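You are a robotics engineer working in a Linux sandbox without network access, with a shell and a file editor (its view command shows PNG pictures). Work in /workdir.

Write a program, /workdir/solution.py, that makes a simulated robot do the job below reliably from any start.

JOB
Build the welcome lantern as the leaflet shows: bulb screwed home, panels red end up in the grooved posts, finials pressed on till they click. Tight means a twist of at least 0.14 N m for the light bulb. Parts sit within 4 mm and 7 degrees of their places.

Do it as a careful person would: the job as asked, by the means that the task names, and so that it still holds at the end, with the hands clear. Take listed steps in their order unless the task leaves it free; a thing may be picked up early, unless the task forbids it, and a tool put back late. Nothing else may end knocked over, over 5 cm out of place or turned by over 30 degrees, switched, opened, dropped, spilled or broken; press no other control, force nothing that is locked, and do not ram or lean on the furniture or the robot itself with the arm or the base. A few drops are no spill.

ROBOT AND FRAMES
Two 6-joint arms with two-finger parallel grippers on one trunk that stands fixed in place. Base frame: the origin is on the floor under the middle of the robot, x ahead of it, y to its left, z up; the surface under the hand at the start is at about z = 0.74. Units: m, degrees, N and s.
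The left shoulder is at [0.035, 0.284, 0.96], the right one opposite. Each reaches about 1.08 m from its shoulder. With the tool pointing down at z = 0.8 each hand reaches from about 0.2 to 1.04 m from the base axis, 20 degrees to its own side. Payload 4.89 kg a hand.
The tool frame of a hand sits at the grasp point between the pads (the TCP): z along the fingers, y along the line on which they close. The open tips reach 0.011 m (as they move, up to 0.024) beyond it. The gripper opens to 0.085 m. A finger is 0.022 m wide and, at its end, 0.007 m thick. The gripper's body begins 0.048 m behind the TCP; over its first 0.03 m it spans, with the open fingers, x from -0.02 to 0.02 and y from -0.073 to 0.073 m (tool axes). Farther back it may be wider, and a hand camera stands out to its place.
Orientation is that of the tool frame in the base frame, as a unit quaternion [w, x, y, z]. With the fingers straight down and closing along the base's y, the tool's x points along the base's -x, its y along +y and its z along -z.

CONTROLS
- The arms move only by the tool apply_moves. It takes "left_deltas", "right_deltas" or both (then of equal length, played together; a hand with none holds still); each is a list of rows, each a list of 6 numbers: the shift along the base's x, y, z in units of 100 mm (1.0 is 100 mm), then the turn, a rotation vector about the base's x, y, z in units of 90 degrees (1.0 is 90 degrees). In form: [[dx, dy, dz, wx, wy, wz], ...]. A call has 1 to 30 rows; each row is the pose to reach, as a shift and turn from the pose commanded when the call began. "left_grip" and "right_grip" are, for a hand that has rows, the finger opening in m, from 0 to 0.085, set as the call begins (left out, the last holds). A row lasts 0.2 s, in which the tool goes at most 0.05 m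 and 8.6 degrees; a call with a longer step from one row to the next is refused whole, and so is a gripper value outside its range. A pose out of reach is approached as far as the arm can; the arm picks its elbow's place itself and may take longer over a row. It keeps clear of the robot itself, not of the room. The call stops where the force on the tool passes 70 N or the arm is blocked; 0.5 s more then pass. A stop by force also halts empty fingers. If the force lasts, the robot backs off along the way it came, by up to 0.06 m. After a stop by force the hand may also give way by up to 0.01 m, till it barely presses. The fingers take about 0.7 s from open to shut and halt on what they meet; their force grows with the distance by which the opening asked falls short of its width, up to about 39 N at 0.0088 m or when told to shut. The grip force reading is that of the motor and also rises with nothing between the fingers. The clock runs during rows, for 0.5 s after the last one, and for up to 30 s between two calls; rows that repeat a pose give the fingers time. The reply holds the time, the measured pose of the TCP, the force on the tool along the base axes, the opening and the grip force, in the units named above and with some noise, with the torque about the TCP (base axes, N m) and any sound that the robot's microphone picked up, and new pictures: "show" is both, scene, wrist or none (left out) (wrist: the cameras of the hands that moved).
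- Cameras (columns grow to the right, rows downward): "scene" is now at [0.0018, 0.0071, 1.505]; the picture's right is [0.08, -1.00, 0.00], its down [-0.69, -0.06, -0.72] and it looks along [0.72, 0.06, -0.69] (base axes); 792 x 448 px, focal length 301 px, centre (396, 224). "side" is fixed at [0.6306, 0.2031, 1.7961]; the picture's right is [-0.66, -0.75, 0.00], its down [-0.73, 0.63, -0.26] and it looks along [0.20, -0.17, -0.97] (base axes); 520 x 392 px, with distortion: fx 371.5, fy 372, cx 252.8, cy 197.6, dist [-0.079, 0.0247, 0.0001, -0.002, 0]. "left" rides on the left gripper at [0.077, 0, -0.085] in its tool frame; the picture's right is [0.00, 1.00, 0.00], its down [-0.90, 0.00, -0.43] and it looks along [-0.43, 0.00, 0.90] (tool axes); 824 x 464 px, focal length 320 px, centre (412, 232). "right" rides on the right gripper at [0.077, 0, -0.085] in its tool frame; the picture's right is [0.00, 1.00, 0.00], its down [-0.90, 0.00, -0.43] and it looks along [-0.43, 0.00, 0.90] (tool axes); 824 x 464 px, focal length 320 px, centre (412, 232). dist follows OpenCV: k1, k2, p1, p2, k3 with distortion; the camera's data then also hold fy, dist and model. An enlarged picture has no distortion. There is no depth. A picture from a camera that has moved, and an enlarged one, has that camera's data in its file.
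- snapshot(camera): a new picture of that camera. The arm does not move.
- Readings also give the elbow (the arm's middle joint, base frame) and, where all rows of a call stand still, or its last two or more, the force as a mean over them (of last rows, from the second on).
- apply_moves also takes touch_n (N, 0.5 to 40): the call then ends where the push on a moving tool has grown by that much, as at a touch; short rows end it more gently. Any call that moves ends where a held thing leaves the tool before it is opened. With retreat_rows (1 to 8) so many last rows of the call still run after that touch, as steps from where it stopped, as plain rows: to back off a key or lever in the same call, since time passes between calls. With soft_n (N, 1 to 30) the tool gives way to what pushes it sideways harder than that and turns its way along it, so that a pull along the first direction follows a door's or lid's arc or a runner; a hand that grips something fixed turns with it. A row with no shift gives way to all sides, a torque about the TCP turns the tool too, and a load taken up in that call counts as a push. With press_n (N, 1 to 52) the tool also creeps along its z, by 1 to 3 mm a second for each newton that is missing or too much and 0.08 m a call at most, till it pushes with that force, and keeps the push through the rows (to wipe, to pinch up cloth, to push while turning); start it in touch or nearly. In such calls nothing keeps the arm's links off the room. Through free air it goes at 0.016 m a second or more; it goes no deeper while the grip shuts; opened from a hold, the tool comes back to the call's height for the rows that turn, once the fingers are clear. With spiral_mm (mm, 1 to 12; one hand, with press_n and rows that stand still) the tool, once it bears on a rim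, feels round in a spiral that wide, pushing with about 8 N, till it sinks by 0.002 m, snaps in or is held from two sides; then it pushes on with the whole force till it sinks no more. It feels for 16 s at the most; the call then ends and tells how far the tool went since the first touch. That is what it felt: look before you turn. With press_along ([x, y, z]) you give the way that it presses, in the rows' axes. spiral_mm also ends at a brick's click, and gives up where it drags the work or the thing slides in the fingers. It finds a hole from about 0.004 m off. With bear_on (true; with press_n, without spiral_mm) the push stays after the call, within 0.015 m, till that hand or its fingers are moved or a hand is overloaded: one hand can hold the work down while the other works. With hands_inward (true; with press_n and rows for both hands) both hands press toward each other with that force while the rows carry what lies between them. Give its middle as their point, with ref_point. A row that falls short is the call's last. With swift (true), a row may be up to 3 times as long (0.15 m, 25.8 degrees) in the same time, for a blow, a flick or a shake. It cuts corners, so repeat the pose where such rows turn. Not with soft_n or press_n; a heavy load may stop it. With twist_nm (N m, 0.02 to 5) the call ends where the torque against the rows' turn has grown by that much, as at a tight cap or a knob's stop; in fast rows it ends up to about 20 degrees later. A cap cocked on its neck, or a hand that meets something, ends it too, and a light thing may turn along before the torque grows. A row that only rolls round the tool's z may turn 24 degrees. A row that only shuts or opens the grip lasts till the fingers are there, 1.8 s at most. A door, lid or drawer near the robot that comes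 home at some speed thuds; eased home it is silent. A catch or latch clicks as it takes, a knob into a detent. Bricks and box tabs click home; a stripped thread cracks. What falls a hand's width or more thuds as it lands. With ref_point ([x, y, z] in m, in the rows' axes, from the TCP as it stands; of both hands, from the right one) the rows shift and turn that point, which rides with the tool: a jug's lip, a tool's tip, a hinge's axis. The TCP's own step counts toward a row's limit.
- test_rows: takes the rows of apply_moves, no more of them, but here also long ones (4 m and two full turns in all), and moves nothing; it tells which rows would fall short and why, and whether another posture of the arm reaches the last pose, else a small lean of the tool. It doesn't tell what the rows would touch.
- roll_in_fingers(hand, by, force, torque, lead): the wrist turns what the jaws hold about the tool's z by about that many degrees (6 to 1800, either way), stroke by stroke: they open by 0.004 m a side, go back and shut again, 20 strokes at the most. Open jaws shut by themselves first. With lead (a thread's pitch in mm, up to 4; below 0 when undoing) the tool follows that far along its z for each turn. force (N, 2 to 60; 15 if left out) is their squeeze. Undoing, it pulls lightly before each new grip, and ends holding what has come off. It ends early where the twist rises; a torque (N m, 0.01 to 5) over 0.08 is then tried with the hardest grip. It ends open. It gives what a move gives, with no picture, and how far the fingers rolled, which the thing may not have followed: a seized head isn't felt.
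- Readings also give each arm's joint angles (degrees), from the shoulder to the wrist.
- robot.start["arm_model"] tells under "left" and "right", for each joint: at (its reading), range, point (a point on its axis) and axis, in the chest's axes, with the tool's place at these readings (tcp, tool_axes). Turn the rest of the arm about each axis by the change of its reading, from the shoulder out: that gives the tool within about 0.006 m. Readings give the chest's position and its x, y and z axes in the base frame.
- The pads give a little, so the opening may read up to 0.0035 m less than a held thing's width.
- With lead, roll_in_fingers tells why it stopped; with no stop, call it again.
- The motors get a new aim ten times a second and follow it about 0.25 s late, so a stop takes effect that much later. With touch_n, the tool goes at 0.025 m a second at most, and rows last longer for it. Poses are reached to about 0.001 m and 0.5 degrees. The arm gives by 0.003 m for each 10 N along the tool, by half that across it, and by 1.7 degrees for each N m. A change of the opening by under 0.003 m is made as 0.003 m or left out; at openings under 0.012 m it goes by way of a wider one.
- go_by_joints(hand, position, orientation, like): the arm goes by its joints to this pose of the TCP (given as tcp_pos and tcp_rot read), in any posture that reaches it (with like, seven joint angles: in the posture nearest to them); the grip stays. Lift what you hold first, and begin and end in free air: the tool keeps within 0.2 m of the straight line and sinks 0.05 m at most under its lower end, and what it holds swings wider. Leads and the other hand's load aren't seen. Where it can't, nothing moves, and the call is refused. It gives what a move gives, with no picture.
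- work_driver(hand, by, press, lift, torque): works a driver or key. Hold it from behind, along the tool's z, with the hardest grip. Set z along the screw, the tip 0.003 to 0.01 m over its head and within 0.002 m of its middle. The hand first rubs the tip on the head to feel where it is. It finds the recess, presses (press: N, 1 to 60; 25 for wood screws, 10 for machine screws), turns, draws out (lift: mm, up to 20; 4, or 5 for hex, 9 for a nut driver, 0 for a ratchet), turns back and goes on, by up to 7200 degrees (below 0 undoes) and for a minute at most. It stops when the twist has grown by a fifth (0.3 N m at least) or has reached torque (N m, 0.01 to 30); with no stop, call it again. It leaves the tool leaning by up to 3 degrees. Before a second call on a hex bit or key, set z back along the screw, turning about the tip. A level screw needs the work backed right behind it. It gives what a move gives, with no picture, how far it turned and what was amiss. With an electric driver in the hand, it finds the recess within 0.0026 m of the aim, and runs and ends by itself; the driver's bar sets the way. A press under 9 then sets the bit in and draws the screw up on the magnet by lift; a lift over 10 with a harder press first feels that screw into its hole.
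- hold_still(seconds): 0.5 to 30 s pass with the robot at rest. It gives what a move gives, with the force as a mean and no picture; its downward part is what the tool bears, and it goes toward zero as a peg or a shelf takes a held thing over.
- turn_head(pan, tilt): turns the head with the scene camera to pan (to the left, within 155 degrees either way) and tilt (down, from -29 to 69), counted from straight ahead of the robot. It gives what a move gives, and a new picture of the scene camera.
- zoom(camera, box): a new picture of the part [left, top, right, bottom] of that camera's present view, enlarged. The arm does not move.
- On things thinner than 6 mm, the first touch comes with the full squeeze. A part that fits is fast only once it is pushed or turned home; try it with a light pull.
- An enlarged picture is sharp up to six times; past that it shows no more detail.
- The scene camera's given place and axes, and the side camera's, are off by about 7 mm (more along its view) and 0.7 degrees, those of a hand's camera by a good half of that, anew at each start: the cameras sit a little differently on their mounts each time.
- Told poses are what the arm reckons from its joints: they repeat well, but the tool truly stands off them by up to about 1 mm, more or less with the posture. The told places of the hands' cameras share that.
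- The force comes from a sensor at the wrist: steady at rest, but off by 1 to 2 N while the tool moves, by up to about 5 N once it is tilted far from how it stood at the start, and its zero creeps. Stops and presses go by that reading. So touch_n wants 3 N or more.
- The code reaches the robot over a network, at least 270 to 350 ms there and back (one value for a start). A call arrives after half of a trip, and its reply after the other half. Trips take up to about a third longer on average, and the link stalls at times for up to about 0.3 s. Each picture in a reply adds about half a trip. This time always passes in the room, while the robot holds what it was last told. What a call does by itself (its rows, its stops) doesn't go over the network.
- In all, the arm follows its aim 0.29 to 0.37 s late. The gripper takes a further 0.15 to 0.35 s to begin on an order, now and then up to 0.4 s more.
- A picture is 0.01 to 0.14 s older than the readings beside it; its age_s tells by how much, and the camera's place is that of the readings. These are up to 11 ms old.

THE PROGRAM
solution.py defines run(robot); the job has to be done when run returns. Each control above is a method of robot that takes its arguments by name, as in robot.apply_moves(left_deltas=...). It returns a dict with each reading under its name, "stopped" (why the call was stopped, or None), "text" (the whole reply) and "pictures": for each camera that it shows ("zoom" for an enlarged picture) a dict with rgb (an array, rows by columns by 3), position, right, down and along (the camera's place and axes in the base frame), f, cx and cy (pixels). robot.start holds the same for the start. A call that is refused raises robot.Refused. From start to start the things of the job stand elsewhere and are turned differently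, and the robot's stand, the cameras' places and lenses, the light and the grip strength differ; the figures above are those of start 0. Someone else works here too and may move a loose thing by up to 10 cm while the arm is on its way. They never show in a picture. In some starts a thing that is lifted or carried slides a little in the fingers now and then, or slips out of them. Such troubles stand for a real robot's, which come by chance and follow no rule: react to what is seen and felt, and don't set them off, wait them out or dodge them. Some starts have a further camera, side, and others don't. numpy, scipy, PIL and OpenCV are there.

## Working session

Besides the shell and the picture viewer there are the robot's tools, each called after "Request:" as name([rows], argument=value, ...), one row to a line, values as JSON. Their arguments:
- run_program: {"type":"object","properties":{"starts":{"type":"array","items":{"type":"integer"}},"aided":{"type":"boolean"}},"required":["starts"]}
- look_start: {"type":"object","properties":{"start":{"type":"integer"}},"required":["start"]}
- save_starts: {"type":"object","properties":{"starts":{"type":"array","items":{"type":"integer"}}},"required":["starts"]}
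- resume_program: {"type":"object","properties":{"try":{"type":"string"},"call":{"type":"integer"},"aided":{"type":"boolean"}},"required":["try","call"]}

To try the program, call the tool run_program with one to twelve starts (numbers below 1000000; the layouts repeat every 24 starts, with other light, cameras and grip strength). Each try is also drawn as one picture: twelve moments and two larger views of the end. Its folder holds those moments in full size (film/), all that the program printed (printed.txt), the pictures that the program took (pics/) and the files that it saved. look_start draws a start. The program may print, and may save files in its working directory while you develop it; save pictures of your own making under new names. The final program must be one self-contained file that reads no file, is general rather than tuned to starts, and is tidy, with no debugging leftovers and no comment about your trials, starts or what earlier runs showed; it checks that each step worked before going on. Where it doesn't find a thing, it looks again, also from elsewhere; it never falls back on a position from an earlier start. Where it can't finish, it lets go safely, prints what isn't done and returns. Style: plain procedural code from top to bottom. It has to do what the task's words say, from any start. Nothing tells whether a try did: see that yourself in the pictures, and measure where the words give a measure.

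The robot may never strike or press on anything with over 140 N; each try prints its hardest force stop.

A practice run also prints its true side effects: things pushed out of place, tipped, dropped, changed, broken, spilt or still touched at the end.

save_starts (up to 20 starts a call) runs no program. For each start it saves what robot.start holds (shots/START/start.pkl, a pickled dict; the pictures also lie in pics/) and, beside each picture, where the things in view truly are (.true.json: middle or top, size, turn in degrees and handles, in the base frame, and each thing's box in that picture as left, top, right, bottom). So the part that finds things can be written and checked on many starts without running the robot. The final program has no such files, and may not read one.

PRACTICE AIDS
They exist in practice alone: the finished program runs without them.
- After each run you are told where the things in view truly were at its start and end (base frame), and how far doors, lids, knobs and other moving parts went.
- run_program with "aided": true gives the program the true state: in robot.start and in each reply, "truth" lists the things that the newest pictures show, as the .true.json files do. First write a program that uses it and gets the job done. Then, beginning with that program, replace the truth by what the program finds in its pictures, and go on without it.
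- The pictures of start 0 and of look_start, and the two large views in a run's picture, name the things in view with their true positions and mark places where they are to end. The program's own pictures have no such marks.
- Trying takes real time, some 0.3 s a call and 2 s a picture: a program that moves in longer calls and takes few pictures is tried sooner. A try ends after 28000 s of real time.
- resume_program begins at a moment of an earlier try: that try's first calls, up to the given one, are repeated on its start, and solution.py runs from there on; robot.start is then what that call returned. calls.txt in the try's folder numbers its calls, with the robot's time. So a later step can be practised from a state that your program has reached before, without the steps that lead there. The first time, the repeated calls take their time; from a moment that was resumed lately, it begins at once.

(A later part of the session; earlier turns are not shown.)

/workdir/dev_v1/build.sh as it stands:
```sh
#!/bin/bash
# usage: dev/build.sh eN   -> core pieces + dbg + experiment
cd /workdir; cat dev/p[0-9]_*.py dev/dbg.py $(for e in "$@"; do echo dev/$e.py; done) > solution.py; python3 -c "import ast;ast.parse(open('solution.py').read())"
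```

```bash
cd /workdir && wc -l dev/p*.py && cat dev/build.sh && cat dev/ed.py
```

```text
   459 dev/p1_core.py
   335 dev/p2_vision.py
   278 dev/p3_looking.py
   326 dev/p4_finding.py
   391 dev/p5_handling.py
   206 dev/p6_fallen.py
   218 dev/p7_job.py
  2213 total
#!/bin/bash
# usage: dev/build.sh [eN ...]  -> pieces + dbg + experiments;  dev/build.sh final -> pieces without the lines marked #D
cd /workdir
if [ "$1" = final ]; then cat dev/p[0-9]_*.py | grep -v '#D$' > solution.py
else cat dev/p[0-9]_*.py dev/dbg.py $(for e in "$@"; do echo dev/$e.py; done) > solution.py; fi
python3 -c "import ast;ast.parse(open('solution.py').read())"
def sub(f,a,b,n=1):
    f=f if '/' in f else __import__('glob').glob(f'/workdir/dev/{f}_*.py')[0]
    s=open(f).read(); assert s.count(a)>=1,(f,a); open(f,'w').write(s.replace(a,b,n))
def redef(f,name,text):
    """replace a top-level function (or append it after another one when name is 'after X')"""
    import re
    f=__import__('glob').glob(f'/workdir/dev/{f}_*.py')[0]; s=open(f).read()
    after=name.startswith('after '); name=name.split()[-1]
    m=re.search(r'^def '+name+r'\(.*?(?=\n\n\n|\Z)',s,re.S|re.M); assert m,name
    new=(m.group(0).rstrip('\n')+'\n\n\n' if after else '')+text.strip('\n')
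    rest=s[m.end():]
    if not text.strip(): rest=rest[3:]
    open(f,'w').write(s[:m.start()]+new+(rest or '\n'))
```

```bash
cd /workdir && cat dev/p1_core.py
```

```text
"""Builds the welcome lantern: ring, bulb, posts, panels, top frame, finials.

Poses are 4 x 4 matrices in the base frame; lengths are in metres, angles in degrees.
"""
import collections
import contextlib
import functools
import itertools

import cv2
import numpy as np
from scipy.optimize import least_squares
from scipy.spatial.distance import cdist
from scipy.spatial.transform import Rotation

TABLE = 0.74
X, Y, Z = np.eye(3)
SIDE = {"left": 1, "right": -1}
OTHER = {"left": "right", "right": "left"}

# Arm: upper arm, forearm, sideways offset of the wrist, wrist link, wrist to TCP.
UPPER_ARM, FOREARM, WRIST_OFFSET, WRIST_LINK, TOOL = 0.425, 0.392, 0.134, 0.1, 0.242
ARM_SPAN = 0.808

# What is known at the moment: the robot, its newest readings, the things and what the hands hold.
now = {}
things = {}
mounted = {}
held = {}
# What went before: (name, pose) where a part was not found, tool poses at which a grip failed,
# postures that the robot would not take, and the steps tried and done.
doubted = []
bad_grips = []
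barred = []
tries = collections.Counter()
done = set()


class Trouble(Exception):
    """A step did not work out."""


class InTheWay(Trouble):
    """The robot held an arm back from the other one."""


# ---------------------------------------------------------------- poses

def unit(v):
    return v / (np.linalg.norm(v, axis=-1, keepdims=True) + 1e-12)


def shift(x=0.0, y=0.0, z=0.0):
    T = np.eye(4)
    T[:3, 3] = x, y, z
    return T


def turn(axis, degrees=1.0):
    T = np.eye(4)
    T[:3, :3] = Rotation.from_rotvec(np.asarray(axis, float) * degrees, degrees=True).as_matrix()
    return T


def at(point, T):
    """The orientation of T, put at this point."""
    T = T.copy()
    T[..., :3, 3] = point
    return T


def apply(T, points):
    return np.asarray(points, float) @ T[:3, :3].T + T[:3, 3]


def placed(poses, points):
    return points @ poses[:, :3, :3].transpose(0, 2, 1) + poses[:, None, :3, 3]


def difference(A, B):
    """Shift and rotation vector (degrees) that lead from pose A to pose B."""
    return B[:3, 3] - A[:3, 3], Rotation.from_matrix(B[:3, :3] @ A[:3, :3].T).as_rotvec(degrees=True)


def apart(A, B):
    return tuple(np.linalg.norm(v) for v in difference(A, B))


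def heading(v):
    return np.degrees(np.arctan2(v[1], v[0]))


def lean(T):
    """Angle between the z axis of T and the upright."""
    return np.degrees(np.arccos(np.clip(T[..., 2, 2], -1, 1)))


def wrap(angle, period=360):
    return (angle + period / 2) % period - period / 2


def rise(values, low, high):
    return np.clip((values - low) / (high - low), 0, 1)


DOWN = turn(Y, 180)
inv = np.linalg.inv


def pointing(yaw=0.0, tilt=0.0):
    """Fingers down, then leaning by tilt toward the heading yaw; with tilt > 0 the camera is on the low side."""
    return turn(Z, yaw) @ turn(Y, -tilt) @ DOWN


# ---------------------------------------------------------------- arm model

def shoulder(hand):
    return np.array([0.06, 0.42 * SIDE[hand], 0.96])


def posture(hand, T):
    """Arm postures for tool poses: pan, reach and height of the forearm's end, dip, swing and roll of the wrist."""
    T = np.reshape(T, (-1, 4, 4))
    if not len(T):
        return np.zeros((0, 6))
    wrist = T[:, :3, 3] - TOOL * T[:, :3, 2] - shoulder(hand)
    radius = np.maximum(np.hypot(wrist[:, 0], wrist[:, 1]), WRIST_OFFSET)
    pan = np.arctan2(wrist[:, 1], wrist[:, 0]) + SIDE[hand] * np.arcsin(WRIST_OFFSET / radius)
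    M = Rotation.from_euler("z", -pan[:, None]).as_matrix() @ T[:, :3, :3] @ DOWN[:3, :3]
    dip = np.arctan2(M[:, 0, 2], M[:, 2, 2])
    swing = np.arcsin(np.clip(-M[:, 1, 2], -1, 1))
    roll = np.arctan2(M[:, 1, 0], M[:, 1, 1])
    reach = np.sqrt(radius ** 2 - WRIST_OFFSET ** 2) - WRIST_LINK * np.cos(dip)
    return np.stack([pan, reach, wrist[:, 2] + WRIST_LINK * np.sin(dip), dip, swing, roll], 1)


def wrist_bend(Q):
    """The angle of the wrist's first joint, which ends at 273 degrees."""
    stretch = np.clip(np.hypot(Q[:, 1], Q[:, 2]), 0.1, ARM_SPAN)
    at_end = np.arccos((stretch ** 2 + FOREARM ** 2 - UPPER_ARM ** 2) / (2 * stretch * FOREARM))
    return 90 + np.degrees(at_end - np.arctan2(Q[:, 2], Q[:, 1]) - Q[:, 3])


def within_reach(Q, span=ARM_SPAN):
    stretch = np.hypot(Q[:, 1], Q[:, 2])
    dip, swing, roll = np.degrees(Q[:, 3:]).T
    allowed = np.all([(abs(Q - q) > (0.1, 0.05, 0.05, 0.15, 0.1, 0.3)).any(1) for q in barred], 0)
    return ((stretch < span) & (Q[:, 1] > 0.2) & (dip > -100) & (dip < 70) & (abs(swing) < 66) & (abs(roll) < 168)
            & (wrist_bend(Q) < 268) & allowed)


def arm_links(hand, Q):
    """Tool poses for postures, and points along the forearm and the wrist."""
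    pan, reach, height, dip = Q[:, 0:1], Q[:, 1:2], Q[:, 2:3], Q[:, 3:4]
    out = np.cos(pan) * X + np.sin(pan) * Y
    inward = SIDE[hand] * (np.sin(pan) * X - np.cos(pan) * Y)
    stretch = np.minimum(np.hypot(reach, height), UPPER_ARM + FOREARM)
    raised = np.arctan2(height, reach) + np.arccos(
        np.clip((stretch ** 2 + UPPER_ARM ** 2 - FOREARM ** 2) / (2 * stretch * UPPER_ARM), -1, 1))
    elbow = shoulder(hand) + UPPER_ARM * (np.cos(raised) * out + np.sin(raised) * Z)
    end = shoulder(hand) + reach * out + height * Z
    bend = end + WRIST_OFFSET * inward
    wrist = bend + WRIST_LINK * (np.cos(dip) * out - np.sin(dip) * Z)
    T = np.tile(np.eye(4), (len(Q), 1, 1))
    T[:, :3, :3] = (Rotation.from_euler("z", pan) * Rotation.from_euler("YXZ", Q[:, 3:])).as_matrix() @ DOWN[:3, :3]
    T[:, :3, 3] = wrist + TOOL * T[:, :3, 2]
    points = [elbow + (end - elbow) * k for k in (0.2, 0.4, 0.6, 0.8, 1)]
    return T, np.stack(points + [(end + bend) / 2, bend, 1.2 * bend - 0.2 * wrist, wrist], 1)


def fingertip(width):
    """How far the fingers reach beyond the TCP at this opening."""
    return np.sqrt(0.0575 ** 2 - (width / 2 - 0.0055) ** 2) - 0.033


@functools.cache
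def gripper_balls(width):
    """The gripper and its camera as balls (x, y, z, radius) in the tool frame."""
    tip, y = fingertip(width), width / 2
    half = [(0.0075, y + 0.0035, tip - d, 0.0035) for d in (0.006, 0.013, 0.02, 0.027, 0.034)]
    half += [(0.003, y + 0.0035, tip - 0.0035, 0.0035), (0.01, y + 0.001, tip - 0.001, 0.0014),
             (0.01, y + 0.006, tip - 0.001, 0.0014), (0.002, y + 0.007, tip - 0.018, 0.006),
             (0.002, y + 0.008, tip - 0.03, 0.007), (0.007, y + 0.008, tip - 0.044, 0.012),
             (0.006, y + 0.023, tip - 0.051, 0.009), (0.004, y / 2 + 0.037, -0.055, 0.014),
             (0.002, y / 4 + 0.043, -0.075, 0.018), (0, 0.015, -0.068, 0.02)]
    balls = [(a * x, b * y, z, r) for x, y, z, r in half for a in (-1, 1) for b in (-1, 1)]
    balls += [(0, 0, z, 0.042) for z in (-0.108, -0.14, -0.17, -0.2)] + [(0, 0, -0.26, 0.05)]
    return np.array(balls + [(0.081, 0, -0.095, 0.027), (0.058, 0, -0.12, 0.02)])


# ---------------------------------------------------------------- the things' bulk

# Boxes (middle, half size) in each kind's own frame. Origins: base and frame, middle of the top face;
# ring and finial, middle of the underside; bulb, middle of the globe; post and panel, middle of the top
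# of the body; racks, spacer and leaflet, on the table. The z axis is the one that points up in the lantern.
BULK = {
    "base": [((0, 0, -0.015), (0.075, 0.075, 0.015)), ((0, 0, 0.013), (0.0145, 0.0145, 0.013))],
    "ring": [((0, 0, 0.007), (0.024, 0.024, 0.007))],
    "bulb": [((0, 0, 0), (0.019, 0.019, 0.02)), ((0, 0, -0.035), (0.01, 0.01, 0.015))],
    "post": [((0, 0, -0.065), (0.01, 0.01, 0.065)), ((0, 0, -0.137), (0.007, 0.007, 0.008)),
             ((0, 0, 0.009), (0.0036, 0.0036, 0.009))],
    "panel": [((0, 0, -0.064), (0.049, 0.002, 0.064))],
    "frame": [((0, 0, -0.004), (0.075, 0.075, 0.004))],
    "finial": [((0, 0, 0.012), (0.0085, 0.0085, 0.012))],
    "post rack": [((0, 0, 0.011), (0.035, 0.125, 0.011))],
    "panel rack": [((0, 0, 0.012), (0.06, 0.1, 0.012))],
    "spacer": [((0, 0, 0.0025), (0.06, 0.006, 0.0025))] + [((x, 0, 0.007), (0.005, 0.06, 0.007)) for x in (-0.058, 0.058)],
    "leaflet": [((0.1, 0, 0.15), (0.1, 0.21, 0.15))],
}


# How thick things are where the fingers take them.
WIDTH = {"base": 0.029, "ring": 0.052, "bulb": 0.041, "post": 0.02, "panel": 0.004, "frame": 0.033, "finial": 0.0185}


def kind_of(name):
    return name.rstrip("0123456789 ")


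def small_loose_parts():
    return [name for name in things if kind_of(name) in ("ring", "bulb", "finial") and name not in mounted]


def bulk_balls(name, T):
    """Points on a thing's boxes as small balls, placed by T."""
    points = []
    for middle, half in BULK[kind_of(name)]:
        steps = [np.linspace(-h, h, int(h / 0.012) + 2) for h in half]
        points += [np.add(middle, p) for p in itertools.product(*steps)]
    return np.c_[apply(T, points), np.zeros(len(points))]


def distance_to(points, name, T):
    """Distance of points from a thing at T; below zero inside it."""
    local = T[:3, :3].T @ points.reshape(-1, 3).T - (T[:3, 3] @ T[:3, :3])[:, None]
    beyond = [abs(local - np.reshape(centre, (3, 1))) - np.reshape(half, (3, 1)) for centre, half in BULK[kind_of(name)]]
    gaps = [np.sqrt((np.maximum(b, 0) ** 2).sum(0)) + np.minimum(b.max(0), 0) for b in beyond]
    return np.min(gaps, 0).reshape(points.shape[:-1])


def distance_to_things(points, ignore=()):
    """Distance of each point from the nearest thing that is not ignored."""
    gap = np.full(points.shape[:-1], 1.0)
    for name, T in things.items():
        if name not in ignore:
            gap = np.minimum(gap, distance_to(points, name, T))
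    return gap


def inland(points):
    """How far points are behind the table's front edge."""
    return apply(inv(now["table"]), points)[..., 0]


def distance_to_table(points):
    return np.maximum(points[..., 2] - TABLE, -inland(points))


def parked(hand):
    return at((0.42, 0.58 * SIDE[hand], 1.1), pointing())


def arm_balls(hand, T, width=0.085):
    """The whole arm as balls in the base frame, with its tool at T."""
    balls, links = gripper_balls(width), arm_links(hand, posture(hand, T))[1][0]
    return np.vstack([np.c_[apply(T, balls[:, :3]), balls[:, 3]], np.c_[links, np.full(len(links), 0.06)]])


def clearance(hand, Q, width, ignore=(), load=None, grazing=False, other=None):
    """For each posture, the room left round the arm, the gripper and the load (balls in the tool frame).

    With grazing, fingers and load may come close to the table. The other arm counts where it is now, or with
    its tool at the pose given.
    """
    if not len(Q):
        return np.zeros(0)
    T, links = arm_links(hand, Q)
    balls = gripper_balls(width) if load is None else np.vstack([gripper_balls(width), load])
    centres = np.concatenate([placed(T, balls[:, :3]), links], 1)
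    radii = np.r_[balls[:, 3], np.full(links.shape[1], 0.07)]
    stout = radii > 0.011
    room = np.minimum(distance_to_things(centres, ignore) - radii,
                      (distance_to_table(centres) - radii) * np.where(grazing & ~stout, 6, 1)).min(1)
    arm = arm_balls(OTHER[hand], tool(OTHER[hand]) if other is None else other)
    arm = arm[arm[:, 3] > 0.011]
    gaps = (cdist(centres[:, stout].reshape(-1, 3), arm[:, :3]) - arm[:, 3]).min(1).reshape(len(Q), -1) - radii[stout]
    return np.minimum(room, gaps.min(1) - 0.05)


# ---------------------------------------------------------------- moving

def call(control, **arguments):
    """Uses one of the robot's controls and keeps its readings."""
    try:
        reply = getattr(now["robot"], control)(**arguments)
    except now["robot"].Refused as refusal:
        raise Trouble(f"{control} was refused: {refusal}") from refusal
    now.update(reply)
    now["clicked"] = now.get("clicked") or any(word in reply["text"] for word in ("heard: snap", "heard: click"))
    if 'heard' in reply['text'] or reply['stopped'] and 'as much as was asked' not in reply['stopped']: log('      >', control, now['t'], reply['stopped'], [l for l in reply['text'].split('\n') if 'heard' in l]) #D
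    if 'out of reach' in reply['text']: log(fmt(tool('left') @ DOWN), fmt(tool('right') @ DOWN), '      >', [l[:200] for l in reply['text'].split('\n') if 'out of reach' in l]) #D
    return reply


def tool(hand):
    w, x, y, z = now[hand + "_tcp_rot"]
    T = shift(*now[hand + "_tcp_pos"])
    T[:3, :3] = Rotation.from_quat([x, y, z, w]).as_matrix()
    return T


def opening(hand):
    return float(now[hand + "_width"])


def force(hand):
    return np.array(now[hand + "_force"], float)


def play(hand, poses, grip=None, **options):
    """Runs through these poses, one a row. Returns why the robot stopped early, or None."""
    for first in range(0, len(poses), 30):
        start = tool(hand)
        steps = [difference(start, T) for T in poses[first:first + 30]]
        arguments = {hand + "_deltas": [[float(v) for v in np.r_[d * 10, w / 90]] for d, w in steps]}
        if grip is not None and first == 0:
            arguments[hand + "_grip"] = float(grip)
        stopped = call("apply_moves", **arguments, **options)["stopped"]
        if hand in held and ("left the tool" in (stopped or "") or opening(hand) < now["held width"] / 2):
            log('SLIP', held[hand][0], 'at', fmt(tool(hand) @ held[hand][1]), 'after', round(now['t'] - now['t grip'], 1), 's') #D
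            raise Trouble(f"the {kind_of(held.pop(hand)[0])} slipped out of the fingers")
        if "would meet the other arm" in now["text"]:
            raise InTheWay("the arms are in each other's way")
        if stopped:
            return stopped
    return None


def between(A, B, step):
    """Poses from A to B, at most step and 6 degrees apart."""
    d, w = difference(A, B)
    n = int(max(np.linalg.norm(d) / step, np.linalg.norm(w) / 6)) + 1
    return [at(A[:3, 3] + d * k / n, turn(w, k / n) @ A) for k in range(1, n + 1)]


def straight(hand, goal, step=0.02, rest=1, grip=None, **options):
    """A straight move with rows of at most that length, then some rows of rest."""
    return play(hand, between(tool(hand), goal, step) + [goal] * rest, grip, **options)


def settle(hand, goal):
    """Takes up what the arm still lacks of a pose in free air."""
    for _ in range(3):
        distance, angle = apart(tool(hand), goal)
        if distance < 0.0003 and angle < 0.15:
            return
        straight(hand, goal)


def set_grip(hand, width):
    play(hand, [tool(hand)] * 4, width)


def hazard(points):
    """How bad it would be to lose a load at these points: high up, near the table's edge or over the lantern's opening."""
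    inward = abs(apply(inv(things["base"]), points)[..., :2]).max(-1) if "base" in things else 1
    return 10 * (points[..., 2] - TABLE) + 30 * rise(-inland(points), -0.14, 0) ** 2 + 6 * rise(-inward, -0.065, -0.045)


def through(*corners):
    """Postures in small steps from one of these to the next."""
    return np.vstack([np.linspace(p, q, int(np.max(abs(q - p) * [70, 100, 100, 25, 25, 15])) + 2)
                      for p, q in zip(corners, corners[1:])])


def ways_out(hand, q, width, load):
    """Short ways from a posture into the open: straight on, or after a step aside, raised, and then to some side."""
    def via(q, up, pan=0.0, back=0.0):
        height = min(q[2] + up, 0.6)
        return np.r_[q[0] + pan, min(max(q[1] - back, 0.25), np.sqrt(ARM_SPAN ** 2 - height ** 2)), height, q[3:]]

    near = np.array([via(q, 0.01, pan, back) for pan in (0, -0.04, 0.04) for back in (0, -0.03, 0.03)])
    aside = near[clearance(hand, near, width, load=load, grazing=True).argmax()]
    sides = [(0, 0), (0, 0.12)] if load is None else list(itertools.product((0, -0.12, 0.12), (0, -0.08, 0.08)))
    return [through(q, p, via(p, up), via(p, up, *side))
            for p in (q, aside) for up in (0, 0.02, 0.05, 0.09, 0.15, 0.23, 0.32) for side in sides]


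def route(hand, goal, width):
    """Postures along a short free way to the goal; with a load, along the one with the least hazard."""
    first, last = posture(hand, tool(hand))[0], posture(hand, goal)[0]
    load = bulk_balls(*held[hand]) if hand in held else None
    ends = clearance(hand, np.array([first, last]), width, load=load)
    centre = np.zeros((1, 3)) if load is None else load[:, :3].mean(0, keepdims=True)

    def cost(path):
        weights = 1 if load is None else 1 + hazard(path[..., 1:, :])
        return (np.linalg.norm(np.diff(path, axis=-2), axis=-1) * weights).sum(-1)

    def shortfall(Q):
        path = arm_links(hand, Q)[0][:, :3, 3]
        wanted = np.minimum(ends[0] + 0.3 * np.linalg.norm(path - tool(hand)[:3, 3], axis=1),
                            ends[1] + 0.3 * np.linalg.norm(path - goal[:3, 3], axis=1))
        room = clearance(hand, Q, width, load=load)
        if wrist_bend(Q).max() > 271 or room.min() < min(0.008, ends.min() - 0.001):
            return np.inf
        return max((np.minimum(wanted - 0.003, 0.03) - room).max(), 0)

    legs = [ways_out(hand, q, width, load) for q in (first, last)]
    leaving, arriving = [[placed(arm_links(hand, Q)[0], centre)[:, 0] for Q in ways] for ways in legs]
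    crossings = np.linspace(np.array([path[-1] for path in leaving])[:, None], [path[-1] for path in arriving], 9, axis=2)
    costs = cost(crossings) + np.add.outer([1.2 * cost(path) for path in leaving], [1.2 * cost(path) for path in arriving])
    if load is not None:
        lower_half = min(np.ptp(apply(T, load[:, :3])[:, 2]) for T in (tool(hand), goal)) / 2
        costs += 2 * (distance_to_things(crossings[:, :, 1:-1] - lower_half * Z) < 0.03).any(2)
    leg_shortfall = functools.cache(lambda end, k: shortfall(legs[end][k]))
    best, offered, checks = (np.inf, None), 0, 0
    for i, j in zip(*np.unravel_index(np.argsort(costs, axis=None, kind="stable"), costs.shape)):
        offered += leg_shortfall(0, i) < best[0] and leg_shortfall(1, j) < best[0]
        # The longer the search lasts, the more of the ways on offer are passed over.
        if offered > checks + checks ** 2 // 60:
            crossing, checks = through(legs[0][i][-1], legs[1][j][-1]), checks + 1
            worst = max(shortfall(crossing[::2]), leg_shortfall(0, i), leg_shortfall(1, j))
            if worst < best[0]:
                best = (worst, np.vstack([legs[0][i], crossing, legs[1][j][::-1]]))
        if best[0] == 0:
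            break
    if best[1] is None:
        raise Trouble("no free way for the " + hand + " hand")
    return best[1]


def travel(hand, goal, grip=None, step=0.036):
    """Takes the hand through free air to a pose."""
    if not within_reach(posture(hand, goal), ARM_SPAN + 0.005)[0]:
        raise Trouble("a pose is out of reach")
    poses = np.concatenate([[tool(hand)], arm_links(hand, route(hand, goal, max(opening(hand), grip or 0)))[0]])
    pieces = [difference(A, B) for A, B in zip(poses, poses[1:])]
    clock = np.cumsum([0] + [max(np.linalg.norm(d) / step, np.linalg.norm(w) / 7.5, 1e-6) for d, w in pieces])
    ease = [0.3, 0.9] if clock[-1] > 2 else []
    times = np.linspace(sum(ease[1:]), clock[-1] - sum(ease[1:]), int(clock[-1] - 2 * sum(ease[1:])) + 2)[1:]
    rows = []
    for t in ease + list(times) + [clock[-1] - e for e in ease[:1]]:
        k = min(np.searchsorted(clock, t, side="right"), len(pieces)) - 1
        part = (t - clock[k]) / (clock[k + 1] - clock[k])
        rows.append(at(poses[k][:3, 3] + pieces[k][0] * part, turn(pieces[k][1], part) @ poses[k]))
    stopped = play(hand, rows + [goal] * 2, grip)
    distance, angle = apart(tool(hand), goal)
    if stopped:
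        raise Trouble(f"the {hand} hand did not arrive: {stopped}")
    if distance > 0.008 or angle > 3:
        if apart(goal, parked(hand))[0] > 0.1:
            barred.append(posture(hand, goal)[0])
        raise Trouble(f"the {hand} hand fell short of its goal")


def park(hand):
    if apart(tool(hand), parked(hand))[0] > 0.02:
        travel(hand, parked(hand))
```

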